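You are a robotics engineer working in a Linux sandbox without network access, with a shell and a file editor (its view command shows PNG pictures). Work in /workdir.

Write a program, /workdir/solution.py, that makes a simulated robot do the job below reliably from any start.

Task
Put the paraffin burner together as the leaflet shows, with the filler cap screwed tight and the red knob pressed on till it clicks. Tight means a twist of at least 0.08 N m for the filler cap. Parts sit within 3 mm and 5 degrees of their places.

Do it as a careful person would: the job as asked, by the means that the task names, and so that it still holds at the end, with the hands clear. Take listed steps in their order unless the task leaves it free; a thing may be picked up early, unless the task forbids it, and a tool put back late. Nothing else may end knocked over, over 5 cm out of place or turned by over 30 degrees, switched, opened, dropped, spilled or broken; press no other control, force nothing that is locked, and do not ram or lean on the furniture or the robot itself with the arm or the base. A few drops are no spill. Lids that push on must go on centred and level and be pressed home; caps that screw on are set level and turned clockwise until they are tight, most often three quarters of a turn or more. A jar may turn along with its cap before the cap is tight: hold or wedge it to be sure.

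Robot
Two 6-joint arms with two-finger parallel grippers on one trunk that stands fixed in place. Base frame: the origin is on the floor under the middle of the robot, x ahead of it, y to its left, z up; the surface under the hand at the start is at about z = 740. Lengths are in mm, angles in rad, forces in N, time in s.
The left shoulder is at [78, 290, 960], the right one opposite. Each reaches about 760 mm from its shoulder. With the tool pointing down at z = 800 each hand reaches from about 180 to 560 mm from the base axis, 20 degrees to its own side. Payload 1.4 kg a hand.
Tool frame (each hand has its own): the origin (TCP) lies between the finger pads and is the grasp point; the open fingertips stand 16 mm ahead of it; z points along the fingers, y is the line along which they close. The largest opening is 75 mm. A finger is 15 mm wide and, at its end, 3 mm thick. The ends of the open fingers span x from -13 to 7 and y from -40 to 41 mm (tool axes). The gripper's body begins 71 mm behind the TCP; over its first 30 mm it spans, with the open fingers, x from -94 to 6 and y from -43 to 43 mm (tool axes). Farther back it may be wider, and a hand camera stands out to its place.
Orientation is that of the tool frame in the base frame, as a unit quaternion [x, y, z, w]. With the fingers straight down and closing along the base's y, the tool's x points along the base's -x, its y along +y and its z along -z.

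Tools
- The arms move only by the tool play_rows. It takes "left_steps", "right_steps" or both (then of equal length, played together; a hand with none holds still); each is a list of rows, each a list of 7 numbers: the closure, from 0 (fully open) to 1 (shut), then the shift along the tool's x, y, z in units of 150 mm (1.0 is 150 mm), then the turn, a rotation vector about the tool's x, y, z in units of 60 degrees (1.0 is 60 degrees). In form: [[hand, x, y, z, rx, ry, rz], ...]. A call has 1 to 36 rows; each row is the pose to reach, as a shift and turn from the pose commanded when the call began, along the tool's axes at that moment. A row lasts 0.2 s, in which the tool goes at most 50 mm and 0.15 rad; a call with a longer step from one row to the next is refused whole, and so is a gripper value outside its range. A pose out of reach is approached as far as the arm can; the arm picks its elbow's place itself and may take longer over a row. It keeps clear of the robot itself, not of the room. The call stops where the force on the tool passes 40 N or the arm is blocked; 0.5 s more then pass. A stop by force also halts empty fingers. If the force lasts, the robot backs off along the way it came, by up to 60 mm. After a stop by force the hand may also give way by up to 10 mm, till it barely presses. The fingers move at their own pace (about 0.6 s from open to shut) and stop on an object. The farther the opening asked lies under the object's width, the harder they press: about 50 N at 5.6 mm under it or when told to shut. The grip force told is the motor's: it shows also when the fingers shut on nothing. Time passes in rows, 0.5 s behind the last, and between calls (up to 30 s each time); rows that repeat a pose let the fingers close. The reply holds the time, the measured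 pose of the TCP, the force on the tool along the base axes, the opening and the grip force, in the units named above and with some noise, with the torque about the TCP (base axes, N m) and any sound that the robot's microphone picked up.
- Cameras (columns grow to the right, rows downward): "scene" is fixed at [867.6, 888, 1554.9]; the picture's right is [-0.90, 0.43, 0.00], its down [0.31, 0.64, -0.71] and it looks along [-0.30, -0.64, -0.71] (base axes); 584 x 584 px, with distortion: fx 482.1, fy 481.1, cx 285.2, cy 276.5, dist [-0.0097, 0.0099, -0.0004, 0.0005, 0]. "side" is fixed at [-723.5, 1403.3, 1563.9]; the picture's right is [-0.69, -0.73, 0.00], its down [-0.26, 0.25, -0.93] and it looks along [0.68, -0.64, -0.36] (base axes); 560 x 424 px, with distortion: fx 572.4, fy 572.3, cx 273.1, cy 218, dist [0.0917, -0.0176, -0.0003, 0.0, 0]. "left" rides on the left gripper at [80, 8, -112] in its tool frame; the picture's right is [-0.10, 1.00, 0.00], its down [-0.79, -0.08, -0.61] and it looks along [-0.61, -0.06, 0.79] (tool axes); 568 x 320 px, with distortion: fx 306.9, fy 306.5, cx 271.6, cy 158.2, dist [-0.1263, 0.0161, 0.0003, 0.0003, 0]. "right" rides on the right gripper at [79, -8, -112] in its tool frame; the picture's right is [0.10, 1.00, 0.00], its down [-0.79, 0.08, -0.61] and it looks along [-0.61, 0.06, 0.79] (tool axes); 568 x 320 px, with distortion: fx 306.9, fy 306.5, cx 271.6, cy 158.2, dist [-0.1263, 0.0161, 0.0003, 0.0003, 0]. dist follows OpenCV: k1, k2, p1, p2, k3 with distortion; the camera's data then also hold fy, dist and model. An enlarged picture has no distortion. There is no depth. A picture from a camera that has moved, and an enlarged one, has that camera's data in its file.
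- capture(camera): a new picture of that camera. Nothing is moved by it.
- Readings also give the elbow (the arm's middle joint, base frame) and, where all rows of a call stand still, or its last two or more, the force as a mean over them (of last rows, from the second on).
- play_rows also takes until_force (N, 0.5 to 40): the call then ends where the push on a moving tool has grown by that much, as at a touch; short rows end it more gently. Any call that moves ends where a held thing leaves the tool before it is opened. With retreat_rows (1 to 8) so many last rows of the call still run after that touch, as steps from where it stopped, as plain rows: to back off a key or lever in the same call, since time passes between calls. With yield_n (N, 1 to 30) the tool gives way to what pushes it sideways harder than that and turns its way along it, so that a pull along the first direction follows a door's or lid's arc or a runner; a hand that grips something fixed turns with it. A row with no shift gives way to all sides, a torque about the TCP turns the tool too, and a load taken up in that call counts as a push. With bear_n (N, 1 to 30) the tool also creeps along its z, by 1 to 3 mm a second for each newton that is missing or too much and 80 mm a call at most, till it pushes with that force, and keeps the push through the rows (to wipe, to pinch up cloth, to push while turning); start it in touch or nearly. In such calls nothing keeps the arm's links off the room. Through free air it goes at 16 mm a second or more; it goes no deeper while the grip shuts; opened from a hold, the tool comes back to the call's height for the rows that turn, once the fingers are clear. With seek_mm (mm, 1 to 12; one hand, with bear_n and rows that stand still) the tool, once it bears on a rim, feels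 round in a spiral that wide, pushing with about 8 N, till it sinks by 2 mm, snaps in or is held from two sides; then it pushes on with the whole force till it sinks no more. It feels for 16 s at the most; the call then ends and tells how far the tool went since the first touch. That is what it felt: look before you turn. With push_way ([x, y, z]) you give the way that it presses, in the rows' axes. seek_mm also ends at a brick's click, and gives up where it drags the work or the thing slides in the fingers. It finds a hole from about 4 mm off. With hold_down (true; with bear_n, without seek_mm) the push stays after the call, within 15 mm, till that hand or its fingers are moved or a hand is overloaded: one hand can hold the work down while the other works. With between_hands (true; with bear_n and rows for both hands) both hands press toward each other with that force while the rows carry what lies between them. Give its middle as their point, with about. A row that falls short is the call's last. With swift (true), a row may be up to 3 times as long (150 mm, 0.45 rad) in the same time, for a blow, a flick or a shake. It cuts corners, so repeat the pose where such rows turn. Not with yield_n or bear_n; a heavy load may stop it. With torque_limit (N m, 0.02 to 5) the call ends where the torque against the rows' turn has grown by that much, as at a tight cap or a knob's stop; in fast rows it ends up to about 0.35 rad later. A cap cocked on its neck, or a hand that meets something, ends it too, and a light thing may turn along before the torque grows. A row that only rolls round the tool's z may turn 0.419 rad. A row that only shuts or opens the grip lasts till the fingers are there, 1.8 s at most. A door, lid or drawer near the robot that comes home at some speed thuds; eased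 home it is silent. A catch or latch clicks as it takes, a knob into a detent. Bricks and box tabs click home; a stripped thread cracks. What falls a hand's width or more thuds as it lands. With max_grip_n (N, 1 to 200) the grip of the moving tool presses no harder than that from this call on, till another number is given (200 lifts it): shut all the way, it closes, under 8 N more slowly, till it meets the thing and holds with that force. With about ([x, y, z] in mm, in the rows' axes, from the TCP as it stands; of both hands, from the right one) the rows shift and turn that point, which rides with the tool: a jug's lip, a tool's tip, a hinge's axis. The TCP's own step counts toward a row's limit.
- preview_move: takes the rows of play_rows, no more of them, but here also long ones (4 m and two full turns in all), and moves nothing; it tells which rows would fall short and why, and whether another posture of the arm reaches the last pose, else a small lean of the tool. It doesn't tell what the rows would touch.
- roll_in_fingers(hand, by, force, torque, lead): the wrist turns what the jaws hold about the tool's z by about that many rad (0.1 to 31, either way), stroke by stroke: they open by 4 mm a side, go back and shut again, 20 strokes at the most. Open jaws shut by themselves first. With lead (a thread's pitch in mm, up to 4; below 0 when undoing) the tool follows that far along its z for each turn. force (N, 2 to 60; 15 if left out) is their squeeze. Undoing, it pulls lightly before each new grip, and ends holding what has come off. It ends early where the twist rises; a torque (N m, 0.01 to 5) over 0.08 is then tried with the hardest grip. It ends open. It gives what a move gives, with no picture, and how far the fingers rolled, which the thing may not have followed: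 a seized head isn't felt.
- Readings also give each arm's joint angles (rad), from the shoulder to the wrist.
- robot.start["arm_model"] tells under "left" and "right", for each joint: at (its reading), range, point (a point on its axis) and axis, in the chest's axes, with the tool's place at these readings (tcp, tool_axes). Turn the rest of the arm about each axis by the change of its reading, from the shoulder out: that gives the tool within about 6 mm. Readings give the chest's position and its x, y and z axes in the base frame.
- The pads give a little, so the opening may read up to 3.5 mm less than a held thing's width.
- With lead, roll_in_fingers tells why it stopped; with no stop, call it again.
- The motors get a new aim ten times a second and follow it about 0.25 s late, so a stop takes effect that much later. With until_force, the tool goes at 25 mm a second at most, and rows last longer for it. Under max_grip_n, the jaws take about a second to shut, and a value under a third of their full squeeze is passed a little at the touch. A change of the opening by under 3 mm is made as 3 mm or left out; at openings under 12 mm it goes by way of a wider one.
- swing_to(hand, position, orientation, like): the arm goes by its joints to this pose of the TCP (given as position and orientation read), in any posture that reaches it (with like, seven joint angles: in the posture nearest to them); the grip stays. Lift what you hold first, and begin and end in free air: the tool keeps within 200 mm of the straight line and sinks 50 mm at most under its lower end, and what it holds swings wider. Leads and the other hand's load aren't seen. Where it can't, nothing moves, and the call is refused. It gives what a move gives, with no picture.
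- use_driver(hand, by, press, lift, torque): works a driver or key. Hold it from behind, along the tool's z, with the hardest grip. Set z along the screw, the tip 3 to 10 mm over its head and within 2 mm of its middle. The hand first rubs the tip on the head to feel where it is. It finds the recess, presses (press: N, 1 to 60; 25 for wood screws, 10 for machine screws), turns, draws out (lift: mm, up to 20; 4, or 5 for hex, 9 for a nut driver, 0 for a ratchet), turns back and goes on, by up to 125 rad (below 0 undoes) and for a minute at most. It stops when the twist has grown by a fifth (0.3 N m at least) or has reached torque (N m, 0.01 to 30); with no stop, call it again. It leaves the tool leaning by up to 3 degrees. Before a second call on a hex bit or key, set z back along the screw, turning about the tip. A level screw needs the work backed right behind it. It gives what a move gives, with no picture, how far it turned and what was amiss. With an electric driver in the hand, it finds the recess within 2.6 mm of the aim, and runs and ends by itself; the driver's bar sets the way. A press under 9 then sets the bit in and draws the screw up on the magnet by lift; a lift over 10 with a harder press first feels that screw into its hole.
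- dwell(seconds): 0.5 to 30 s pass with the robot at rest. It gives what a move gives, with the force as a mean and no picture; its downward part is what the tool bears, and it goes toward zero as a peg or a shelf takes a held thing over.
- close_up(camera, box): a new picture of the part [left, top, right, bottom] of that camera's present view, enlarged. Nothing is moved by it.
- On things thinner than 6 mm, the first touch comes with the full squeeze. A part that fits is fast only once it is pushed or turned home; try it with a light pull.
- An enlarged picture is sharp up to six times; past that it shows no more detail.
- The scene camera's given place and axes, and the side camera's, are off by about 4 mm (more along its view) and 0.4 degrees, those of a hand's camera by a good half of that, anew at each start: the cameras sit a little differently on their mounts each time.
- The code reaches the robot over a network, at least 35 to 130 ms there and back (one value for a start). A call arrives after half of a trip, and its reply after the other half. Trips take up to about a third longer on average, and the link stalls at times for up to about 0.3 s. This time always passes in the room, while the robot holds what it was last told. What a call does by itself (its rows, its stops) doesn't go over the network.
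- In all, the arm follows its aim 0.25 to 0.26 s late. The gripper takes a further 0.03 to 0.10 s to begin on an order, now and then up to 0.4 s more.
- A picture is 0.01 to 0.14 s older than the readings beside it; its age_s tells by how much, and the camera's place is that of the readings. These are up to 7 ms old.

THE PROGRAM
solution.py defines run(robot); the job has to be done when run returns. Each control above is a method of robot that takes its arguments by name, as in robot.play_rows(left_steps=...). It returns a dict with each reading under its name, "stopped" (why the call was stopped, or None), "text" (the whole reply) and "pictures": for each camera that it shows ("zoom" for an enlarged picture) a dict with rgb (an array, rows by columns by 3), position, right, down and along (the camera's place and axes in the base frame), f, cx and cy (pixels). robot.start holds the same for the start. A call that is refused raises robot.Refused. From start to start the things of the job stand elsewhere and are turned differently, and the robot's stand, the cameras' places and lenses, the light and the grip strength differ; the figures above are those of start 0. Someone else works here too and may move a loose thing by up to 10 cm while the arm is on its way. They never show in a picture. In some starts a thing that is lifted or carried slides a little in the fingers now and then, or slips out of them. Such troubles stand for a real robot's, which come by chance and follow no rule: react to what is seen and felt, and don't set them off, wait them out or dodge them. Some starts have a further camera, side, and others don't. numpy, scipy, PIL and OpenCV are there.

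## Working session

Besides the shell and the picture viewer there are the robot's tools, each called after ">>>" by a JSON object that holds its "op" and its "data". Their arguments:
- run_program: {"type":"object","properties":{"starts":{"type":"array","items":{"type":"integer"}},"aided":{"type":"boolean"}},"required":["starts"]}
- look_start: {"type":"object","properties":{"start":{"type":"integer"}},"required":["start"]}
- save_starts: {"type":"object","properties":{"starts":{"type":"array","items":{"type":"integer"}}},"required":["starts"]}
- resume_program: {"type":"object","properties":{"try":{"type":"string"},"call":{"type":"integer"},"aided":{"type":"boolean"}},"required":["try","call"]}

Start 0 reads:
time: 0.0
left_position: [300.5, 145.6, 980.5]
left_orientation: [0.001, 1.0, -0.004, 0.0]
left_contact_force: [-0.6, -0.1, 0.0]
left_moment: [0.01, 0.0, -0.03]
left_width: 75.1
left_grasp_force: 0.1
left_joint angles: [0.494, 0.192, 0.0, 1.613, 1.333, 1.566, 0.494]
left_elbow: [122.0, 267.1, 1219.1]
right_position: [307.5, -119.8, 980.7]
right_orientation: [-0.002, 1.0, -0.004, -0.01]
right_contact_force: [0.1, 0.7, 0.1]
right_moment: [-0.01, 0.0, -0.04]
right_width: 75.1
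right_grasp_force: 0.2
right_joint angles: [0.552, 0.291, 0.0, 1.491, 1.381, 1.567, 0.548]
right_elbow: [141.1, -250.1, 1213.1]
chest position: [-0.1, -0.0, 959.9]
chest axes: [[1.0, -0.0004, 0.0], [0.0004, 1.0, 0.0], [0.0, 0.0, 1.0]]
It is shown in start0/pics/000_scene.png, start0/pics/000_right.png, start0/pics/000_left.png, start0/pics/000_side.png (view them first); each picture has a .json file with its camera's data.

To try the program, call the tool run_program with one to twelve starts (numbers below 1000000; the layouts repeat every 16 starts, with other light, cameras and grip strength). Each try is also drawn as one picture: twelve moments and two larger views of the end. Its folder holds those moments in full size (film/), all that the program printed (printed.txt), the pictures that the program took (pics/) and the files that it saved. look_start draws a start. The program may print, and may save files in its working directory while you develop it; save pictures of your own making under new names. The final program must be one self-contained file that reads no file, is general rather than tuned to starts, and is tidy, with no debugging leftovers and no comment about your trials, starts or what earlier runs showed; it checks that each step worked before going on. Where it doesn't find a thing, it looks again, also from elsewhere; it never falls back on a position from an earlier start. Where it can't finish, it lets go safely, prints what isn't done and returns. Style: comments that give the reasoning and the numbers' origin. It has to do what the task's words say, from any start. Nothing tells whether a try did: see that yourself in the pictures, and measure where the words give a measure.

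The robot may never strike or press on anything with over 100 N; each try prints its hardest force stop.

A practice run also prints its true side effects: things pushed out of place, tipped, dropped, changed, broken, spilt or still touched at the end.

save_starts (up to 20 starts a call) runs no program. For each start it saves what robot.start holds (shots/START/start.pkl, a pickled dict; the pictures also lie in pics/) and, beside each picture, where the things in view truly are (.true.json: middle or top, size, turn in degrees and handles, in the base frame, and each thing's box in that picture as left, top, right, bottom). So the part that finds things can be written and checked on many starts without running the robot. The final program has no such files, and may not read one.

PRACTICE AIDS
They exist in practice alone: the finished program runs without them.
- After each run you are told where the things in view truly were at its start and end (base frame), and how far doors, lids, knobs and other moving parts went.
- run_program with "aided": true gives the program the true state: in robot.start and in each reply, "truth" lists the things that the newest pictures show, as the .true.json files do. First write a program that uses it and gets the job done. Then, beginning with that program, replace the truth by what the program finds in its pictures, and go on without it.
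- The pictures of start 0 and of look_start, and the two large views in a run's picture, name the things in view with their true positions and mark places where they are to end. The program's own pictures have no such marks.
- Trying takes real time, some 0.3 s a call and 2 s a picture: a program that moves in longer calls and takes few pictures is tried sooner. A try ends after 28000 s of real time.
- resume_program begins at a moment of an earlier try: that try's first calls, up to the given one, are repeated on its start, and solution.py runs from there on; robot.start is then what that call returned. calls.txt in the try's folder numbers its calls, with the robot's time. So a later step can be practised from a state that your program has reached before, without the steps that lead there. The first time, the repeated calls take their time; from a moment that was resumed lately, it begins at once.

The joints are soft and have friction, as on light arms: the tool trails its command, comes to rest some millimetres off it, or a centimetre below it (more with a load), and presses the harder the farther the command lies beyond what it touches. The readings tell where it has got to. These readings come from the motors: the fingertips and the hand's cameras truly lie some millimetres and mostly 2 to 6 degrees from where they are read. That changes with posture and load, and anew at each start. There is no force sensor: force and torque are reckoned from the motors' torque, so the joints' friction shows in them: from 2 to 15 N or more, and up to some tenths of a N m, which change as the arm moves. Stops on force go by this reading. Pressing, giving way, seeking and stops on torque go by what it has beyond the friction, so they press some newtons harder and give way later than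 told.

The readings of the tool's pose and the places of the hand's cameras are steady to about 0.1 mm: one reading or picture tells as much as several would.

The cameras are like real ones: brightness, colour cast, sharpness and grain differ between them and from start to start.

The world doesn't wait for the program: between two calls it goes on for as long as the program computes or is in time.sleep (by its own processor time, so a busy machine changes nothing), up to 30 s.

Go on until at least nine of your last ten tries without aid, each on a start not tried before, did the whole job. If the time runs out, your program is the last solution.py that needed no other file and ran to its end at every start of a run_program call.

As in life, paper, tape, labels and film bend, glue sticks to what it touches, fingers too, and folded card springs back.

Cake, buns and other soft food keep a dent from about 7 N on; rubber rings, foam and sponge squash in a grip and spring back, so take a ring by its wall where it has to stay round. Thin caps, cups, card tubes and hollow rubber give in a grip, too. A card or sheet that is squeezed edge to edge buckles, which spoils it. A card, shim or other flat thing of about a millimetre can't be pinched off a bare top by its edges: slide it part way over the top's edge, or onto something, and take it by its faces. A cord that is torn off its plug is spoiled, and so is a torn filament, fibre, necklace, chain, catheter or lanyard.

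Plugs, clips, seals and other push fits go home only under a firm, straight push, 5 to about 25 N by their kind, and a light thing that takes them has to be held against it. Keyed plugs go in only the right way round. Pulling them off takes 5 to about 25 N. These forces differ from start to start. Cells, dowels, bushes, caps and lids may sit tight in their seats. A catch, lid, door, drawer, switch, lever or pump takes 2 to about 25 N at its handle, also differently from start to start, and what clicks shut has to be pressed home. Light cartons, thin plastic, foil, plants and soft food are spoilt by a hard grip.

```bash
cd /workdir; ls -laR . | head -60; for f in start0/pics/*.json; do echo $f; cat $f; echo; done; nproc; free -g; python3 -c "import cv2, numpy, scipy; print(cv2.__version__, numpy.__version__, scipy.__version__)"
```

```text
.:
total 16
drwxr-xr-x  4 agent agent 4096 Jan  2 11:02 .
drwxr-xr-x 22 root  root  4096 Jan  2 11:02 ..
drwxr-xr-x  2 agent agent 4096 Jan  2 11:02 pics
drwxr-xr-x  3 agent agent 4096 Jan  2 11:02 start0

./pics:
total 8
drwxr-xr-x 2 agent agent 4096 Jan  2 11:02 .
drwxr-xr-x 4 agent agent 4096 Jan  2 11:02 ..

./start0:
total 12
drwxr-xr-x 3 agent agent 4096 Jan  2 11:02 .
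drwxr-xr-x 4 agent agent 4096 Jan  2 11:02 ..
drwxr-xr-x 2 agent agent 4096 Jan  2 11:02 pics

./start0/pics:
total 1296
drwxr-xr-x 2 agent agent   4096 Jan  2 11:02 .
drwxr-xr-x 3 agent agent   4096 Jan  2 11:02 ..
-rw-r--r-- 1 agent agent    275 Jan  1  1970 000_left.json
-rw-r--r-- 1 agent agent 270208 Jan  1  1970 000_left.png
-rw-r--r-- 1 agent agent    273 Jan  1  1970 000_right.json
-rw-r--r-- 1 agent agent 276668 Jan  1  1970 000_right.png
-rw-r--r-- 1 agent agent    274 Jan  1  1970 000_scene.json
-rw-r--r-- 1 agent agent 462418 Jan  1  1970 000_scene.png
-rw-r--r-- 1 agent agent    274 Jan  1  1970 000_side.json
-rw-r--r-- 1 agent agent 288601 Jan  1  1970 000_side.png
start0/pics/000_left.json
{"position": [221.7, 155.0, 1093.1], "right": [0.097, 0.9952, -0.0061], "down": [0.7865, -0.0729, 0.6133], "along": [0.6099, -0.0643, -0.7898], "f": 306.9, "cx": 271.6, "cy": 158.2, "fy": 306.5, "dist": [-0.1263, 0.0161, 0.0003, 0.0003, 0], "model": "radial", "age_s": 0.042}
start0/pics/000_right.json
{"position": [229.6, -126.3, 1093.7], "right": [-0.102, 0.9947, -0.005], "down": [0.798, 0.0849, 0.5965], "along": [0.5938, 0.0568, -0.8026], "f": 306.9, "cx": 271.6, "cy": 158.2, "fy": 306.5, "dist": [-0.1263, 0.0161, 0.0003, 0.0003, 0], "model": "radial", "age_s": 0.054}
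start0/pics/000_scene.json
{"position": [867.6, 888.0, 1554.9], "right": [-0.902, 0.4316, 0.0], "down": [0.3055, 0.6384, -0.7065], "along": [-0.3049, -0.6373, -0.7077], "f": 482.1, "cx": 285.2, "cy": 276.5, "fy": 481.1, "dist": [-0.0097, 0.0099, -0.0004, 0.0005, 0], "model": "radial", "age_s": 0.042}
start0/pics/000_side.json
{"position": [-723.5, 1403.3, 1563.9], "right": [-0.6869, -0.7267, 0.0], "down": [-0.2603, 0.246, -0.9337], "along": [0.6785, -0.6413, -0.3582], "f": 572.4, "cx": 273.1, "cy": 218.0, "fy": 572.3, "dist": [0.0917, -0.0176, -0.0003, 0.0, 0], "model": "radial", "age_s": 0.052}
2
               total        used        free      shared  buff/cache   available
Mem:               3           0           3           0           0           3
Swap:              0           0           0
4.12.0 2.3.5 1.16.1
```

View /workdir/start0/pics/000_scene.png

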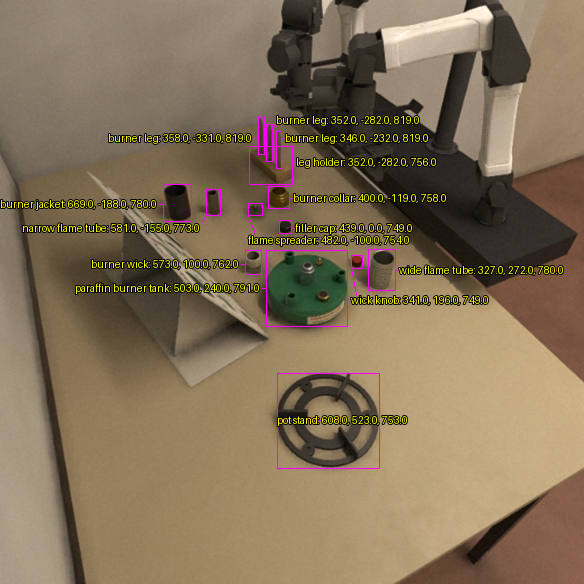

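View /workdir/start0/pics/000_right.png

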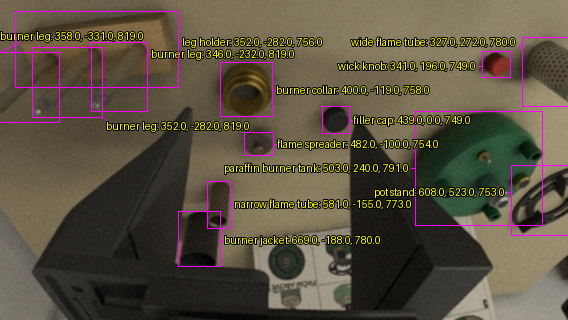

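View /workdir/start0/pics/000_left.png

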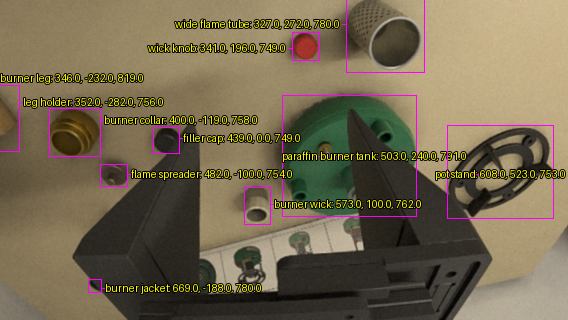

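View /workdir/start0/pics/000_side.png

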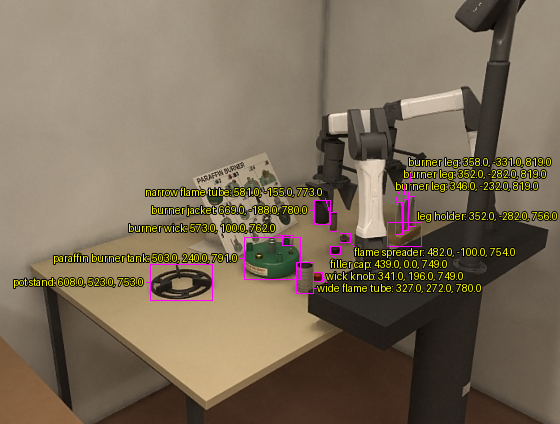

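>>> {"op": "save_starts", "data": {"starts": [0,1,2,3,4,5,6,7,8,9,10,11,12,13,14,15]}}

```text
shots/0: start.pkl, pics/000_scene.true.json, pics/000_right.true.json, pics/000_left.true.json, pics/000_side.true.json
shots/1: start.pkl, pics/000_scene.true.json, pics/000_right.true.json, pics/000_left.true.json, pics/000_side.true.json
shots/2: start.pkl, pics/000_scene.true.json, pics/000_right.true.json, pics/000_left.true.json, pics/000_side.true.json
shots/3: start.pkl, pics/000_scene.true.json, pics/000_right.true.json, pics/000_left.true.json, pics/000_side.true.json
shots/4: start.pkl, pics/000_scene.true.json, pics/000_right.true.json, pics/000_left.true.json, pics/000_side.true.json
shots/5: start.pkl, pics/000_scene.true.json, pics/000_right.true.json, pics/000_left.true.json, pics/000_side.true.json
shots/6: start.pkl, pics/000_scene.true.json, pics/000_right.true.json, pics/000_left.true.json, pics/000_side.true.json
shots/7: start.pkl, pics/000_scene.true.json, pics/000_right.true.json, pics/000_left.true.json, pics/000_side.true.json
shots/8: start.pkl, pics/000_scene.true.json, pics/000_right.true.json, pics/000_left.true.json, pics/000_side.true.json
shots/9: start.pkl, pics/000_scene.true.json, pics/000_right.true.json, pics/000_left.true.json, pics/000_side.true.json
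shots/10: start.pkl, pics/000_scene.true.json, pics/000_right.true.json, pics/000_left.true.json, pics/000_side.true.json
shots/11: start.pkl, pics/000_scene.true.json, pics/000_right.true.json, pics/000_left.true.json, pics/000_side.true.json
shots/12: start.pkl, pics/000_scene.true.json, pics/000_right.true.json, pics/000_left.true.json, pics/000_side.true.json
shots/13: start.pkl, pics/000_scene.true.json, pics/000_right.true.json, pics/000_left.true.json, pics/000_side.true.json
shots/14: start.pkl, pics/000_scene.true.json, pics/000_right.true.json, pics/000_left.true.json, pics/000_side.true.json
shots/15: start.pkl, pics/000_scene.true.json, pics/000_right.true.json, pics/000_left.true.json, pics/000_side.true.json
```

```bash
cd /workdir; ls -R shots | head -40
```

```text
shots:
0
1
10
11
12
13
14
15
2
3
4
5
6
7
8
9

shots/0:
pics
start.pkl

shots/0/pics:
000_left.json
000_left.png
000_left.true.json
000_right.json
000_right.png
000_right.true.json
000_scene.json
000_scene.png
000_scene.true.json
000_side.json
000_side.png
000_side.true.json

shots/1:
pics
start.pkl
```

```bash
cd /workdir; cat shots/0/pics/000_scene.true.json; echo; python3 -c "
import pickle
d=pickle.load(open('shots/0/start.pkl','rb'))
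for k,v in d.items():
    if k=='pictures':
        for c,p in v.items(): print(c,{a:(b.shape if hasattr(b,'shape') and b.size>10 else b) for a,b in p.items()})
    else: print(k,repr(v))
"
```

```text
{"time_s": 0.0, "things": [{"name": "paraffin burner tank", "centre": [503.0, 240.0, 791.0], "size": [180.0, 180.0, 103.0], "yaw": -175.0, "tilt": 0, "foot_top_z": [740.0, 843.0], "box": [266, 250, 347, 326]}, {"name": "burner wick", "centre": [573.0, 100.0, 762.0], "size": [38.0, 38.0, 44.0], "yaw": 11.0, "tilt": 0, "foot_top_z": [740.0, 784.0], "box": [245, 250, 261, 274]}, {"name": "burner collar", "centre": [400.0, -119.0, 758.0], "size": [60.0, 60.0, 36.0], "yaw": 132.0, "tilt": 0, "foot_top_z": [740.0, 776.0], "box": [268, 186, 289, 208]}, {"name": "narrow flame tube", "centre": [581.0, -155.0, 773.0], "size": [30.0, 30.0, 66.0], "yaw": 54.0, "tilt": 0, "foot_top_z": [740.0, 806.0], "box": [206, 189, 220, 215]}, {"name": "wide flame tube", "centre": [327.0, 272.0, 780.0], "size": [51.0, 51.0, 80.0], "yaw": 156.0, "tilt": 0, "foot_top_z": [740.0, 820.0], "box": [368, 249, 395, 290]}, {"name": "burner jacket", "centre": [669.0, -188.0, 780.0], "size": [60.0, 60.0, 80.0], "yaw": 52.0, "tilt": 0, "foot_top_z": [740.0, 820.0], "box": [163, 184, 191, 221]}, {"name": "flame spreader", "centre": [482.0, -100.0, 754.0], "size": [40.0, 40.0, 28.0], "yaw": 180.0, "tilt": 0, "foot_top_z": [740.0, 768.0], "box": [248, 203, 262, 215]}, {"name": "burner leg", "centre": [346.0, -232.0, 819.0], "size": [13.0, 13.0, 139.0], "yaw": -83.0, "tilt": 0, "foot_top_z": [750.0, 889.0], "box": [276, 131, 281, 168]}, {"name": "burner leg", "centre": [352.0, -282.0, 819.0], "size": [13.0, 13.0, 139.0], "yaw": -83.0, "tilt": 0, "foot_top_z": [750.0, 889.0], "box": [266, 124, 272, 161]}, {"name":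 "burner leg", "centre": [358.0, -331.0, 819.0], "size": [13.0, 13.0, 139.0], "yaw": -83.0, "tilt": 0, "foot_top_z": [750.0, 889.0], "box": [258, 117, 264, 154]}, {"name": "pot stand", "centre": [608.0, 523.0, 753.0], "size": [188.0, 186.0, 26.0], "yaw": 64.0, "tilt": 0, "foot_top_z": [740.0, 766.0], "box": [277, 373, 379, 468]}, {"name": "filler cap", "centre": [439.0, 0.0, 749.0], "size": [32.0, 32.0, 18.0], "yaw": -118.0, "tilt": 0, "foot_top_z": [740.0, 758.0], "box": [279, 220, 291, 233]}, {"name": "wick knob", "centre": [341.0, 196.0, 749.0], "size": [26.0, 26.0, 19.0], "yaw": -36.0, "tilt": 0, "foot_top_z": [740.0, 759.0], "box": [351, 255, 362, 268]}, {"name": "leg holder", "centre": [352.0, -282.0, 756.0], "size": [156.0, 56.0, 32.0], "yaw": -83.0, "tilt": 0, "foot_top_z": [740.0, 772.0], "box": [249, 146, 292, 184]}]}
stopped None
text 'time: 0.0\nleft_position: [300.5, 145.6, 980.5]\nleft_orientation: [0.001, 1.0, -0.004, 0.0]\nleft_contact_force: [-0.6, -0.1, 0.0]\nleft_moment: [0.01, 0.0, -0.03]\nleft_width: 75.1\nleft_grasp_force: 0.1\nleft_joint angles: [0.494, 0.192, 0.0, 1.613, 1.333, 1.566, 0.494]\nleft_elbow: [122.0, 267.1, 1219.1]\nright_position: [307.5, -119.8, 980.7]\nright_orientation: [-0.002, 1.0, -0.004, -0.01]\nright_contact_force: [0.1, 0.7, 0.1]\nright_moment: [-0.01, 0.0, -0.04]\nright_width: 75.1\nright_grasp_force: 0.2\nright_joint angles: [0.552, 0.291, 0.0, 1.491, 1.381, 1.567, 0.548]\nright_elbow: [141.1, -250.1, 1213.1]\nchest position: [-0.1, -0.0, 959.9]\nchest axes: [[1.0, -0.0004, 0.0], [0.0004, 1.0, 0.0], [0.0, 0.0, 1.0]]'
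time 0.0
left_position [300.5, 145.6, 980.5]
left_orientation [0.001, 1.0, -0.004, 0.0]
left_contact_force [-0.6, -0.1, 0.0]
left_moment [0.01, 0.0, -0.03]
left_width 75.1
left_grasp_force 0.1
left_joint angles [0.494, 0.192, 0.0, 1.613, 1.333, 1.566, 0.494]
left_elbow [122.0, 267.1, 1219.1]
right_position [307.5, -119.8, 980.7]
right_orientation [-0.002, 1.0, -0.004, -0.01]
right_contact_force [0.1, 0.7, 0.1]
right_moment [-0.01, 0.0, -0.04]
right_width 75.1
right_grasp_force 0.2
right_joint angles [0.552, 0.291, 0.0, 1.491, 1.381, 1.567, 0.548]
right_elbow [141.1, -250.1, 1213.1]
chest position [-0.1, -0.0, 959.9]
chest axes [[1.0, -0.0004, 0.0], [0.0004, 1.0, 0.0], [0.0, 0.0, 1.0]]
scene {'position': array([ 867.6,  888. , 1554.9]), 'right': array([-0.902 ,  0.4316,  0.    ]), 'down': array([ 0.3055,  0.6384, -0.7065]), 'along': array([-0.3049, -0.6373, -0.7077]), 'f': 482.1, 'cx': 285.2, 'cy': 276.5, 'fy': 481.1, 'dist': array([-0.0097,  0.0099, -0.0004,  0.0005,  0.    ]), 'model': 'radial', 'age_s': 0.042, 'rgb': (584, 584, 3)}
right {'position': array([ 229.6, -126.3, 1093.7]), 'right': array([-0.102 ,  0.9947, -0.005 ]), 'down': array([0.798 , 0.0849, 0.5965]), 'along': array([ 0.5938,  0.0568, -0.8026]), 'f': 306.9, 'cx': 271.6, 'cy': 158.2, 'fy': 306.5, 'dist': array([-0.1263,  0.0161,  0.0003,  0.0003,  0.    ]), 'model': 'radial', 'age_s': 0.054, 'rgb': (320, 568, 3)}
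left {'position': array([ 221.7,  155. , 1093.1]), 'right': array([ 0.097 ,  0.9952, -0.0061]), 'down': array([ 0.7865, -0.0729,  0.6133]), 'along': array([ 0.6099, -0.0643, -0.7898]), 'f': 306.9, 'cx': 271.6, 'cy': 158.2, 'fy': 306.5, 'dist': array([-0.1263,  0.0161,  0.0003,  0.0003,  0.    ]), 'model': 'radial', 'age_s': 0.042, 'rgb': (320, 568, 3)}
side {'position': array([-723.5, 1403.3, 1563.9]), 'right': array([-0.6869, -0.7267,  0.    ]), 'down': array([-0.2603,  0.246 , -0.9337]), 'along': array([ 0.6785, -0.6413, -0.3582]), 'f': 572.4, 'cx': 273.1, 'cy': 218.0, 'fy': 572.3, 'dist': array([ 0.0917, -0.0176, -0.0003,  0.    ,  0.    ]), 'model': 'radial', 'age_s': 0.052, 'rgb': (424, 560, 3)}
arm_model {'left': {'at': [0.49463, 0.19164, 0.0, 1.61216, 1.33378, 1.56521, 0.4941], 'range': [[-2.58309, 3.01942], [-1.53589, 2.05949], [0.0, 0.0], [0.03491, 3.05433], [-1.53589, 1.53589], [0.03491, 3.10669], [-2.05949, 2.05949]], 'point': [[60.0, 300.0, -40.9], [77.6, 290.5, 0.0], [77.6, 290.5, 0.0], [121.9, 266.6, 259.2], [343.9, 146.9, 261.0], [378.9, 128.0, 187.1], [344.1, 146.5, 151.7]], 'axis': [[0.0, 0.0, -1.0], [0.4747, 0.8801, 0.0], [0.0, 0.0, 0.0], [0.4747, 0.8801, 0.0], [0.4747, 0.8801, 0.0], [0.8801, -0.4747, 0.0039], [-0.0008, 0.0068, 1.0]], 'slides': [False, False, False, False, False, False, False], 'tcp': [300.2, 145.6, 20.6], 'tool_axes': [[-1.0, 0.0007, -0.0008], [0.0007, 1.0, -0.0068], [0.0008, -0.0068, -1.0]]}, 'right': {'at': [0.55205, 0.29112, 0.0, 1.49103, 1.37968, 1.56696, 0.54856], 'range': [[-2.58309, 3.01942], [-1.53589, 2.05949], [0.0, 0.0], [0.03491, 3.05433], [-1.53589, 1.53589], [0.03491, 3.10669], [-2.05949, 2.05949]], 'point': [[60.0, -300.0, -40.9], [77.0, -289.5, 0.0], [77.0, -289.5, 0.0], [141.5, -249.8, 252.9], [356.2, -117.5, 260.2], [388.6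, -97.6, 185.4], [354.3, -118.6, 150.9]], 'axis': [[0.0, 0.0, 1.0], [-0.5244, 0.8515, 0.0], [0.0, 0.0, 0.0], [-0.5244, 0.8515, 0.0], [-0.5244, 0.8515, 0.0], [-0.8513, -0.5243, 0.0203], [-0.0193, -0.0073, -0.9998]], 'slides': [False, False, False, False, False, False, False], 'tcp': [307.8, -119.7, 20.8], 'tool_axes': [[-0.9998, -0.0032, 0.0193], [-0.0034, 1.0, -0.0073], [-0.0193, -0.0073, -0.9998]]}}
```

```bash
cd /workdir; mkdir -p v; python3 -c "
import pickle,cv2,numpy as np
ims=[]
for s in range(16):
    d=pickle.load(open(f'shots/{s}/start.pkl','rb'))
    im=d['pictures']['scene']['rgb'][:,:,::-1].copy()
    print(s,im.shape,list(d['pictures']),d['pictures']['scene']['position'],d['pictures']['scene']['f'],d['left_position'],d['right_position'],d['chest position'] if 'chest position' in d else '')
    im=cv2.resize(im,(584,584))
    cv2.putText(im,str(s),(5,25),0,1,(0,255,255),2)
    ims.append(im)
for k in range(4):
    cv2.imwrite(f'v/sc{k}.png',np.vstack([np.hstack(ims[4*k:4*k+2]),np.hstack(ims[4*k+2:4*k+4])]))
"
```

```text
0 (584, 584, 3) ['scene', 'right', 'left', 'side'] [ 867.6  888.  1554.9] 482.1 [300.5, 145.6, 980.5] [307.5, -119.8, 980.7] [-0.1, -0.0, 959.9]
1 (584, 584, 3) ['scene', 'right', 'left', 'side'] [ 379.3 1014.7 1511.8] 590.1 [262.4, 71.9, 1004.2] [231.6, -501.0, 1009.7] [0.0, 0.0, 960.2]
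2 (584, 584, 3) ['scene', 'right', 'left', 'side'] [ 375.5  845.5 1638.6] 518.3 [276.0, 190.5, 1026.9] [288.7, -423.7, 977.5] [0.1, 0.1, 960.1]
3 (584, 584, 3) ['scene', 'right', 'left', 'side'] [ -13.4 1230.6 1549.3] 494.3 [312.0, 327.9, 1000.7] [271.2, 23.6, 979.9] [-0.1, 0.3, 959.9]
4 (584, 584, 3) ['scene', 'right', 'left', 'side'] [  93.3  836.1 2045.3] 728.2 [285.3, 174.5, 1023.4] [285.3, -428.4, 1001.6] [0.0, 0.1, 959.9]
5 (584, 584, 3) ['scene', 'right', 'left', 'side'] [ 244.9 1019.7 1510. ] 587.1 [295.8, 154.9, 980.7] [312.9, -119.8, 980.6] [-0.0, 0.0, 959.8]
6 (584, 584, 3) ['scene', 'right', 'left', 'side'] [ 338.2  974.6 1586.4] 533.9 [309.7, 241.6, 1022.6] [271.4, -43.6, 979.7] [0.1, 0.2, 959.9]
7 (584, 584, 3) ['scene', 'right', 'left', 'side'] [ 926.4  691.4 1634.3] 515.5 [294.4, 158.3, 1013.9] [262.4, -464.8, 978.7] [0.1, 0.0, 960.0]
8 (584, 584, 3) ['scene', 'right', 'left', 'side'] [ 360.6 1345.8 1671.3] 804.7 [254.4, 103.6, 1014.9] [249.4, -480.3, 1016.0] [0.0, 0.1, 959.9]
9 (584, 584, 3) ['scene', 'right', 'left', 'side'] [  84.1 -333.9 1792.2] 627.6 [283.7, 272.9, 1006.6] [296.0, -403.7, 975.5] [0.1, 0.0, 960.1]
10 (584, 584, 3) ['scene', 'right', 'left', 'side'] [ 282.7  942.4 1578.4] 511.8 [311.9, 242.0, 1019.4] [291.3, -411.2, 976.7] [0.2, -0.1, 959.9]
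11 (584, 584, 3) ['scene', 'right', 'left', 'side'] [ 315.   915.  1611.5] 530.1 [250.2, 475.3, 1030.3] [271.8, -449.1, 1024.4] [0.0, -0.0, 960.1]
12 (584, 584, 3) ['scene', 'right', 'left', 'side'] [ 199.9 -431.7 1835.2] 701.0 [315.5, 108.8, 979.7] [263.1, -461.0, 978.1] [-0.0, 0.0, 959.9]
13 (584, 584, 3) ['scene', 'right', 'left', 'side'] [ 830.5  650.  1665. ] 504.4 [307.3, 129.1, 980.5] [250.7, -477.0, 1017.2] [0.0, -0.2, 960.0]
14 (584, 584, 3) ['scene', 'right', 'left', 'side'] [  22.7 -407.9 1789.1] 635.6 [285.4, 172.2, 1023.8] [287.0, -427.2, 977.1] [0.1, -0.1, 960.2]
15 (584, 584, 3) ['scene', 'right', 'left', 'side'] [ 324.4 1084.1 1420. ] 541.0 [298.4, 148.1, 980.5] [298.4, -149.2, 979.9] [-0.1, -0.0, 959.9]
```

View /workdir/v/sc0.png

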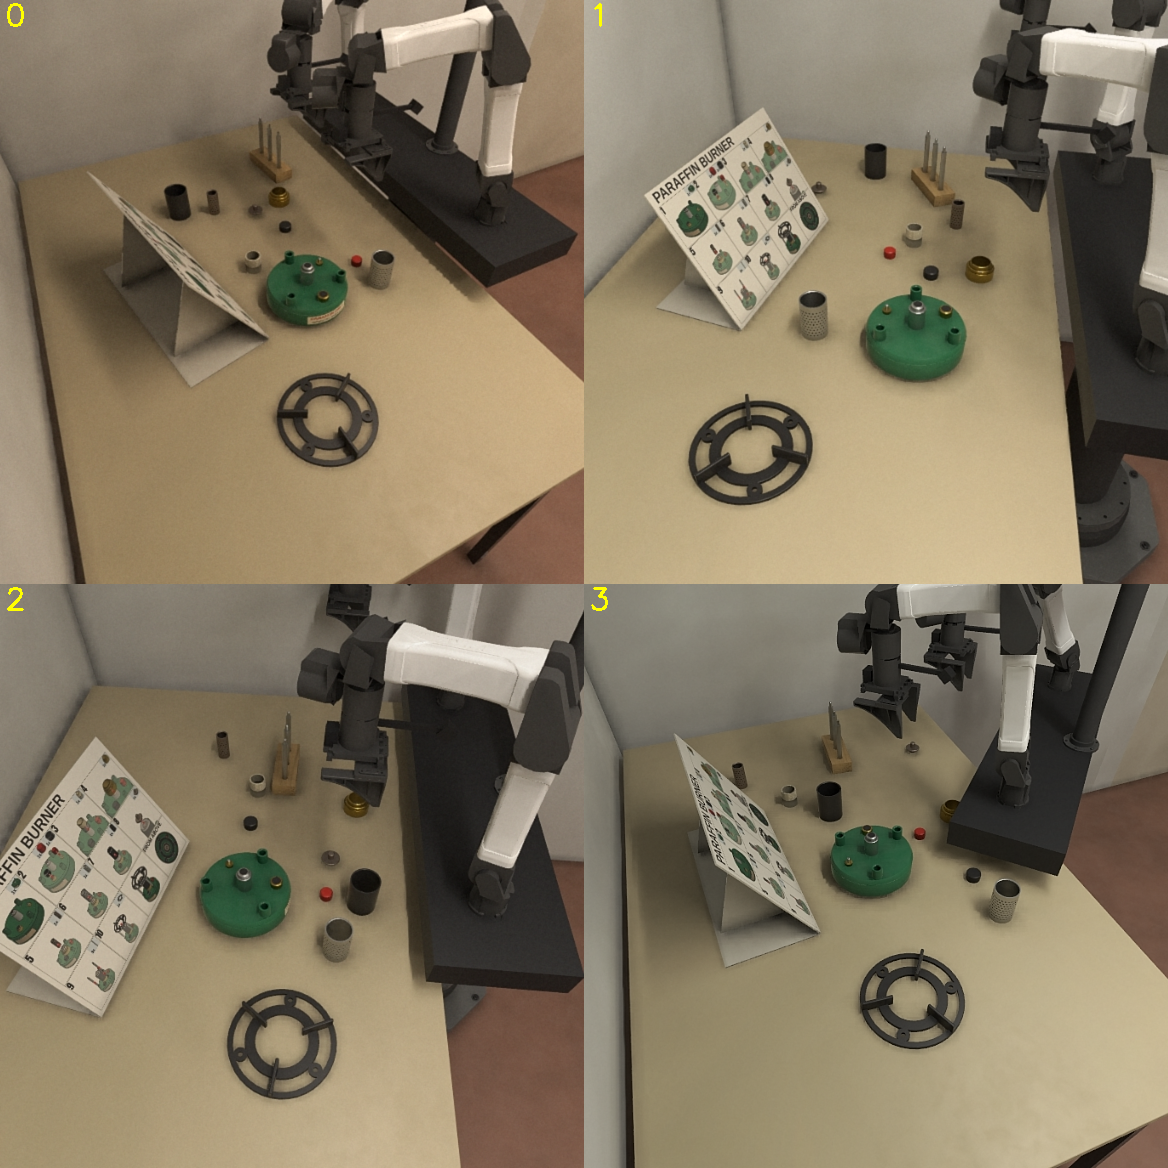

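View /workdir/v/sc1.png

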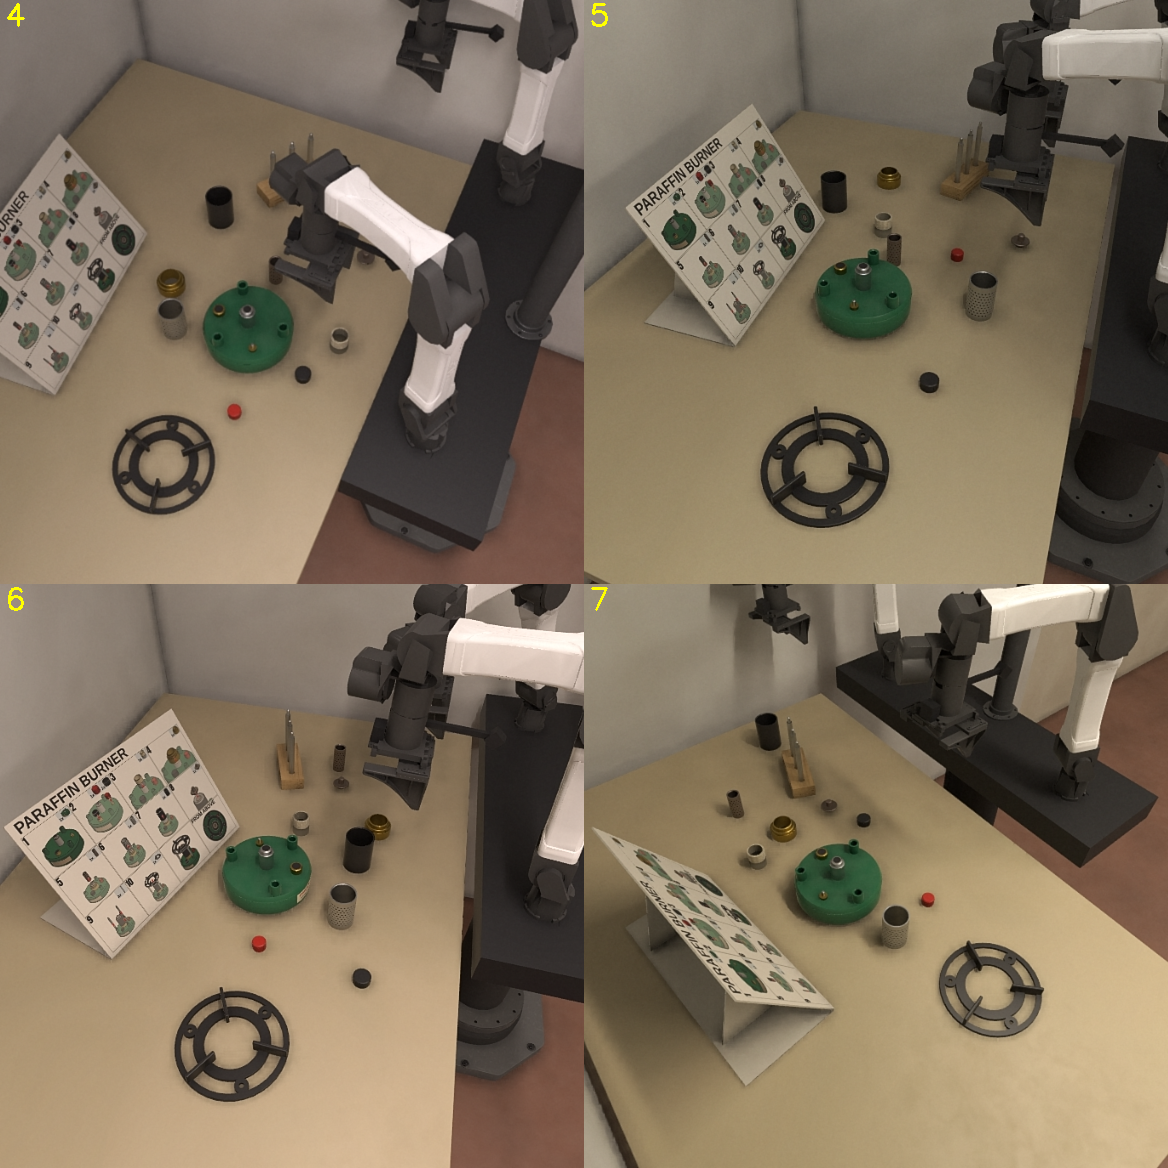

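View /workdir/v/sc2.png

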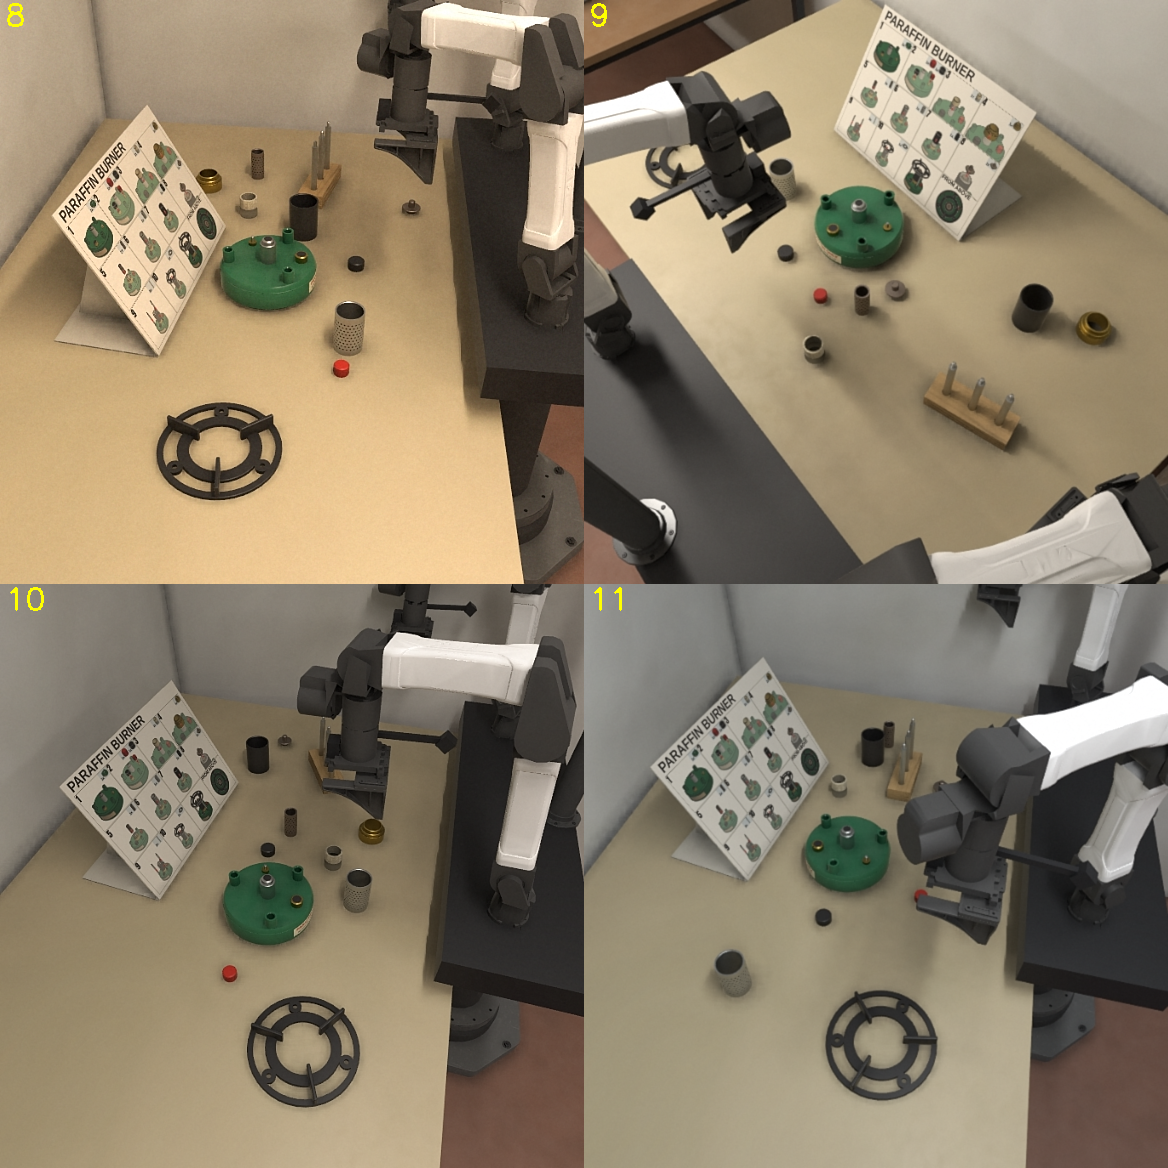

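View /workdir/v/sc3.png

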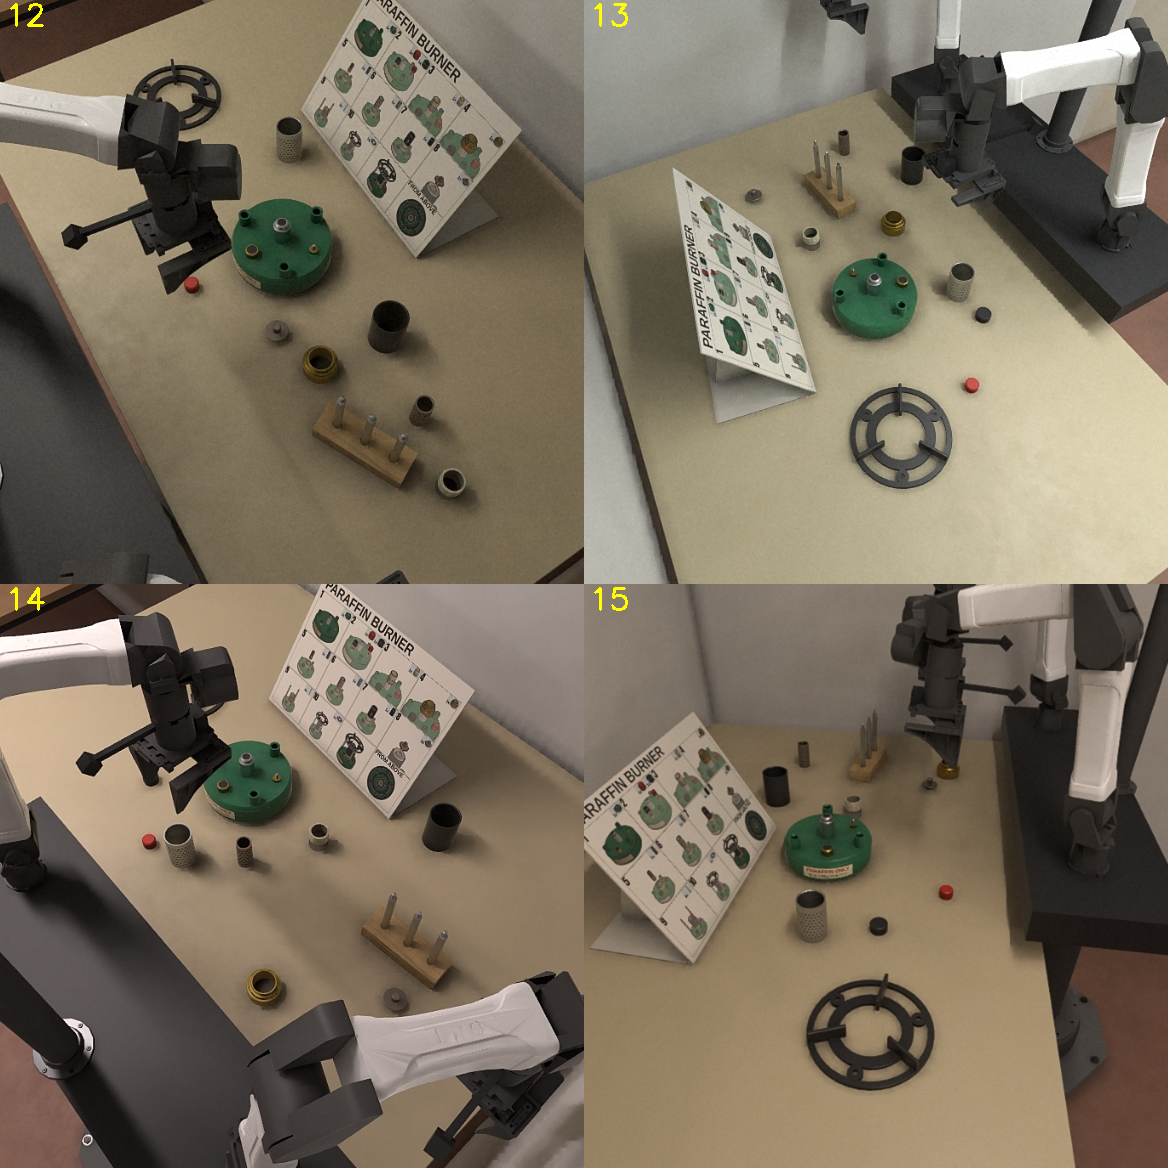

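```bash
cd /workdir; python3 -c "
import json,glob
for s in range(16):
    T={}
    for f in sorted(glob.glob(f'shots/{s}/pics/*.true.json')):
        for t in json.load(open(f))['things']:
            T[(t['name'],tuple(t['centre']))]=t
    print('---',s,len(T))
    print('; '.join(f\"{t['name'].replace('burner ','').replace('flame ','')} {t['centre'][0]:.0f},{t['centre'][1]:.0f} y{t['yaw']:.0f} {t['size'][0]:.0f}x{t['size'][2]:.0f}\" for k,t in sorted(T.items())))
    print(set(t['foot_top_z'][0] for t in T.values()))
"
cat > solution.py <<'E'
import cv2, numpy as np
def run(robot):
    p = robot.start['pictures']
    for name, box in [('leaf',[265,0,480,235]),('leafa',[295,0,400,105]),('leafb',[365,35,480,150]),('leafc',[265,60,370,170]),('leafd',[330,130,435,235]),('leafe',[310,70,415,175])]:
        r = robot.close_up(camera='scene', box=box)
        z = r['pictures']['zoom']
        print(name, z['rgb'].shape, {k:v for k,v in z.items() if k!='rgb'}, r.get('time'))
        cv2.imwrite(name+'.png', z['rgb'][:,:,::-1])
    print(r['text'])
E
```

```text
--- 0 14
collar 400,-119 y132 60x36; jacket 669,-188 y52 60x80; leg 346,-232 y-83 13x139; leg 352,-282 y-83 13x139; leg 358,-331 y-83 13x139; wick 573,100 y11 38x44; filler cap 439,0 y-118 32x18; spreader 482,-100 y180 40x28; leg holder 352,-282 y-83 156x32; narrow tube 581,-155 y54 30x66; paraffin tank 503,240 y-175 180x103; pot stand 608,523 y64 188x26; wick knob 341,196 y-36 26x19; wide tube 327,272 y156 51x80
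{740.0, 750.0}
--- 1 14
collar 329,-26 y84 60x36; jacket 629,-431 y-62 60x80; leg 442,-326 y-61 13x139; leg 466,-370 y-61 13x139; leg 491,-414 y-61 13x139; wick 482,-118 y156 38x44; filler cap 430,-1 y88 32x18; spreader 756,-305 y-106 40x28; leg holder 466,-370 y-61 156x32; narrow tube 392,-211 y-111 30x66; paraffin tank 436,219 y-52 180x103; pot stand 653,494 y143 188x26; wick knob 528,-56 y-115 26x19; wide tube 627,216 y158 51x80
{740.0, 750.0}
--- 2 14
collar 280,-25 y19 60x36; jacket 269,243 y-6 60x80; leg 454,-132 y-90 13x139; leg 454,-82 y-90 13x139; leg 455,-182 y-90 13x139; wick 517,-58 y91 38x44; filler cap 521,52 y-94 32x18; spreader 335,139 y-174 40x28; leg holder 454,-132 y-90 156x32; narrow tube 621,-186 y-85 30x66; paraffin tank 503,260 y-82 180x103; pot stand 405,540 y174 188x26; wick knob 341,234 y-79 26x19; wide tube 317,357 y-165 51x80
{740.0, 750.0}
--- 3 15
collar 196,275 y-118 60x36; jacket 477,395 y11 60x80; leaflet 540,669 y-41 420x265; leg 549,200 y-51 13x139; leg 581,162 y-51 13x139; leg 613,123 y-51 13x139; wick 594,398 y129 38x44; filler cap 87,459 y-98 32x18; spreader 395,37 y-87 40x28; leg holder 581,162 y-51 156x32; narrow tube 752,389 y50 30x66; paraffin tank 303,526 y34 180x103; pot stand 102,791 y10 188x26; wick knob 243,380 y20 26x19; wide tube 7,533 y-4 51x80
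{740.0, 750.0}
--- 4 14
collar 656,152 y-77 60x36; jacket 646,-56 y-71 60x80; leg 513,-253 y-123 13x139; leg 540,-211 y-123 13x139; leg 567,-169 y-123 13x139; wick 277,138 y-116 38x44; filler cap 316,231 y-26 32x18; spreader 306,-86 y123 40x28; leg holder 540,-211 y-123 156x32; narrow tube 463,42 y163 30x66; paraffin tank 454,192 y94 180x103; pot stand 477,500 y77 188x26; wick knob 403,358 y175 26x19; wide tube 598,242 y-106 51x80
{740.0, 750.0}
--- 5 14
collar 692,-194 y-112 60x36; jacket 775,-47 y-35 60x80; leg 502,-310 y-102 13x139; leg 513,-262 y-102 13x139; leg 523,-213 y-102 13x139; wick 628,13 y125 38x44; filler cap 399,395 y-62 32x18; spreader 335,-56 y119 40x28; leg holder 513,-262 y-102 156x32; narrow tube 569,106 y-179 30x66; paraffin tank 574,258 y67 180x103; pot stand 494,598 y154 188x26; wick knob 450,41 y72 26x19; wide tube 366,188 y155 51x80
{740.0, 750.0}
--- 6 14
collar 372,53 y122 60x36; jacket 399,166 y-163 60x80; leg 607,-72 y-70 13x139; leg 624,-119 y-70 13x139; leg 642,-166 y-70 13x139; wick 541,95 y83 38x44; filler cap 341,451 y144 32x18; spreader 483,-88 y-118 40x28; leg holder 624,-119 y-70 156x32; narrow tube 503,-161 y116 30x66; paraffin tank 570,270 y-90 180x103; pot stand 526,622 y30 188x26; wick knob 539,428 y114 26x19; wide tube 404,325 y32 51x80
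{740.0, 750.0}
--- 7 14
collar 573,-77 y69 60x36; jacket 424,-386 y-134 60x80; leg 420,-269 y-112 13x139; leg 438,-222 y-112 13x139; leg 457,-176 y-112 13x139; wick 667,-34 y138 38x44; filler cap 406,11 y-140 32x18; spreader 444,-78 y30 40x28; leg holder 438,-222 y-112 156x32; narrow tube 628,-198 y-48 30x66; paraffin tank 571,139 y-3 180x103; pot stand 482,492 y-137 188x26; wick knob 442,277 y-11 26x19; wide tube 553,301 y158 51x80
{740.0, 750.0}
--- 8 14
collar 715,-237 y39 60x36; jacket 483,-71 y-108 60x80; leg 452,-303 y-102 13x139; leg 462,-254 y-102 13x139; leg 473,-205 y-102 13x139; wick 607,-133 y73 38x44; filler cap 367,38 y11 32x18; spreader 257,-188 y50 40x28; leg holder 462,-254 y-102 156x32; narrow tube 611,-300 y30 30x66; paraffin tank 531,112 y-83 180x103; pot stand 548,536 y68 188x26; wick knob 377,344 y46 26x19; wide tube 370,276 y-160 51x80
{740.0, 750.0}
--- 9 14
collar 763,-175 y-142 60x36; jacket 688,-79 y3 60x80; leg 455,-96 y-72 13x139; leg 470,-144 y-72 13x139; leg 485,-192 y-72 13x139; wick 331,119 y-77 38x44; filler cap 420,335 y37 32x18; spreader 534,128 y-112 40x28; leg holder 470,-144 y-72 156x32; narrow tube 459,139 y-6 30x66; paraffin tank 568,281 y-95 180x103; pot stand 404,695 y-50 188x26; wick knob 412,209 y137 26x19; wide tube 517,474 y-17 51x80
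{740.0, 750.0}
--- 10 14
collar 330,45 y-58 60x36; jacket 669,-141 y135 60x80; leg 461,-112 y-61 13x139; leg 485,-156 y-61 13x139; leg 509,-200 y-61 13x139; wick 397,161 y64 38x44; filler cap 547,164 y2 32x18; spreader 631,-268 y67 40x28; leg holder 485,-156 y-61 156x32; narrow tube 515,86 y-37 30x66; paraffin tank 495,324 y-98 180x103; pot stand 354,586 y-154 188x26; wick knob 519,490 y-134 26x19; wide tube 327,256 y134 51x80
{740.0, 750.0}
--- 11 13
collar 248,289 y-56 60x36; jacket 554,-157 y-85 60x80; leg 455,-149 y-91 13x139; leg 456,-99 y-91 13x139; leg 457,-49 y-91 13x139; wick 603,-13 y-132 38x44; filler cap 533,356 y-96 32x18; spreader 363,-83 y19 40x28; narrow tube 527,-229 y-132 30x66; paraffin tank 525,197 y113 180x103; pot stand 367,573 y162 188x26; wick knob 354,260 y100 26x19; wide tube 644,530 y-61 51x80
{740.0, 750.0}
--- 12 14
collar 490,-66 y60 60x36; jacket 615,-78 y51 60x80; leg 452,-171 y-64 13x139; leg 474,-216 y-64 13x139; leg 496,-261 y-64 13x139; wick 549,-336 y97 38x44; filler cap 431,416 y40 32x18; spreader 460,25 y156 40x28; leg holder 474,-216 y-64 156x32; narrow tube 577,-223 y113 30x66; paraffin tank 551,160 y-88 180x103; pot stand 563,612 y158 188x26; wick knob 377,183 y-173 26x19; wide tube 687,358 y-87 51x80
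{740.0, 750.0}
--- 13 14
collar 385,-38 y-124 60x36; jacket 253,-167 y-174 60x80; leg 467,-155 y-83 13x139; leg 473,-205 y-83 13x139; leg 479,-254 y-83 13x139; wick 581,-83 y3 38x44; filler cap 346,275 y-165 32x18; spreader 644,-294 y102 40x28; leg holder 473,-205 y-83 156x32; narrow tube 363,-340 y-48 30x66; paraffin tank 534,136 y-102 180x103; pot stand 631,411 y91 188x26; wick knob 462,395 y-117 26x19; wide tube 358,197 y-36 51x80
{740.0, 750.0}
--- 14 14
collar 258,-88 y-158 60x36; jacket 718,-75 y179 60x80; leg 487,-148 y-84 13x139; leg 492,-197 y-84 13x139; leg 498,-247 y-84 13x139; wick 534,73 y-175 38x44; filler cap 378,421 y31 32x18; spreader 410,-250 y-40 40x28; leg holder 492,-197 y-84 156x32; narrow tube 399,135 y34 30x66; paraffin tank 517,268 y-89 180x103; pot stand 597,584 y-142 188x26; wick knob 283,290 y-66 26x19; wide tube 314,222 y87 51x80
{740.0, 750.0}
--- 15 14
collar 303,-224 y-87 60x36; jacket 710,-22 y32 60x80; leg 507,-274 y-99 13x139; leg 515,-224 y-99 13x139; leg 523,-175 y-99 13x139; wick 516,15 y16 38x44; filler cap 406,388 y-21 32x18; spreader 347,-143 y-154 40x28; leg holder 515,-224 y-99 156x32; narrow tube 691,-217 y-150 30x66; paraffin tank 539,186 y-168 180x103; pot stand 390,601 y-128 188x26; wick knob 291,277 y139 26x19; wide tube 520,413 y-37 51x80
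{740.0, 750.0}
```

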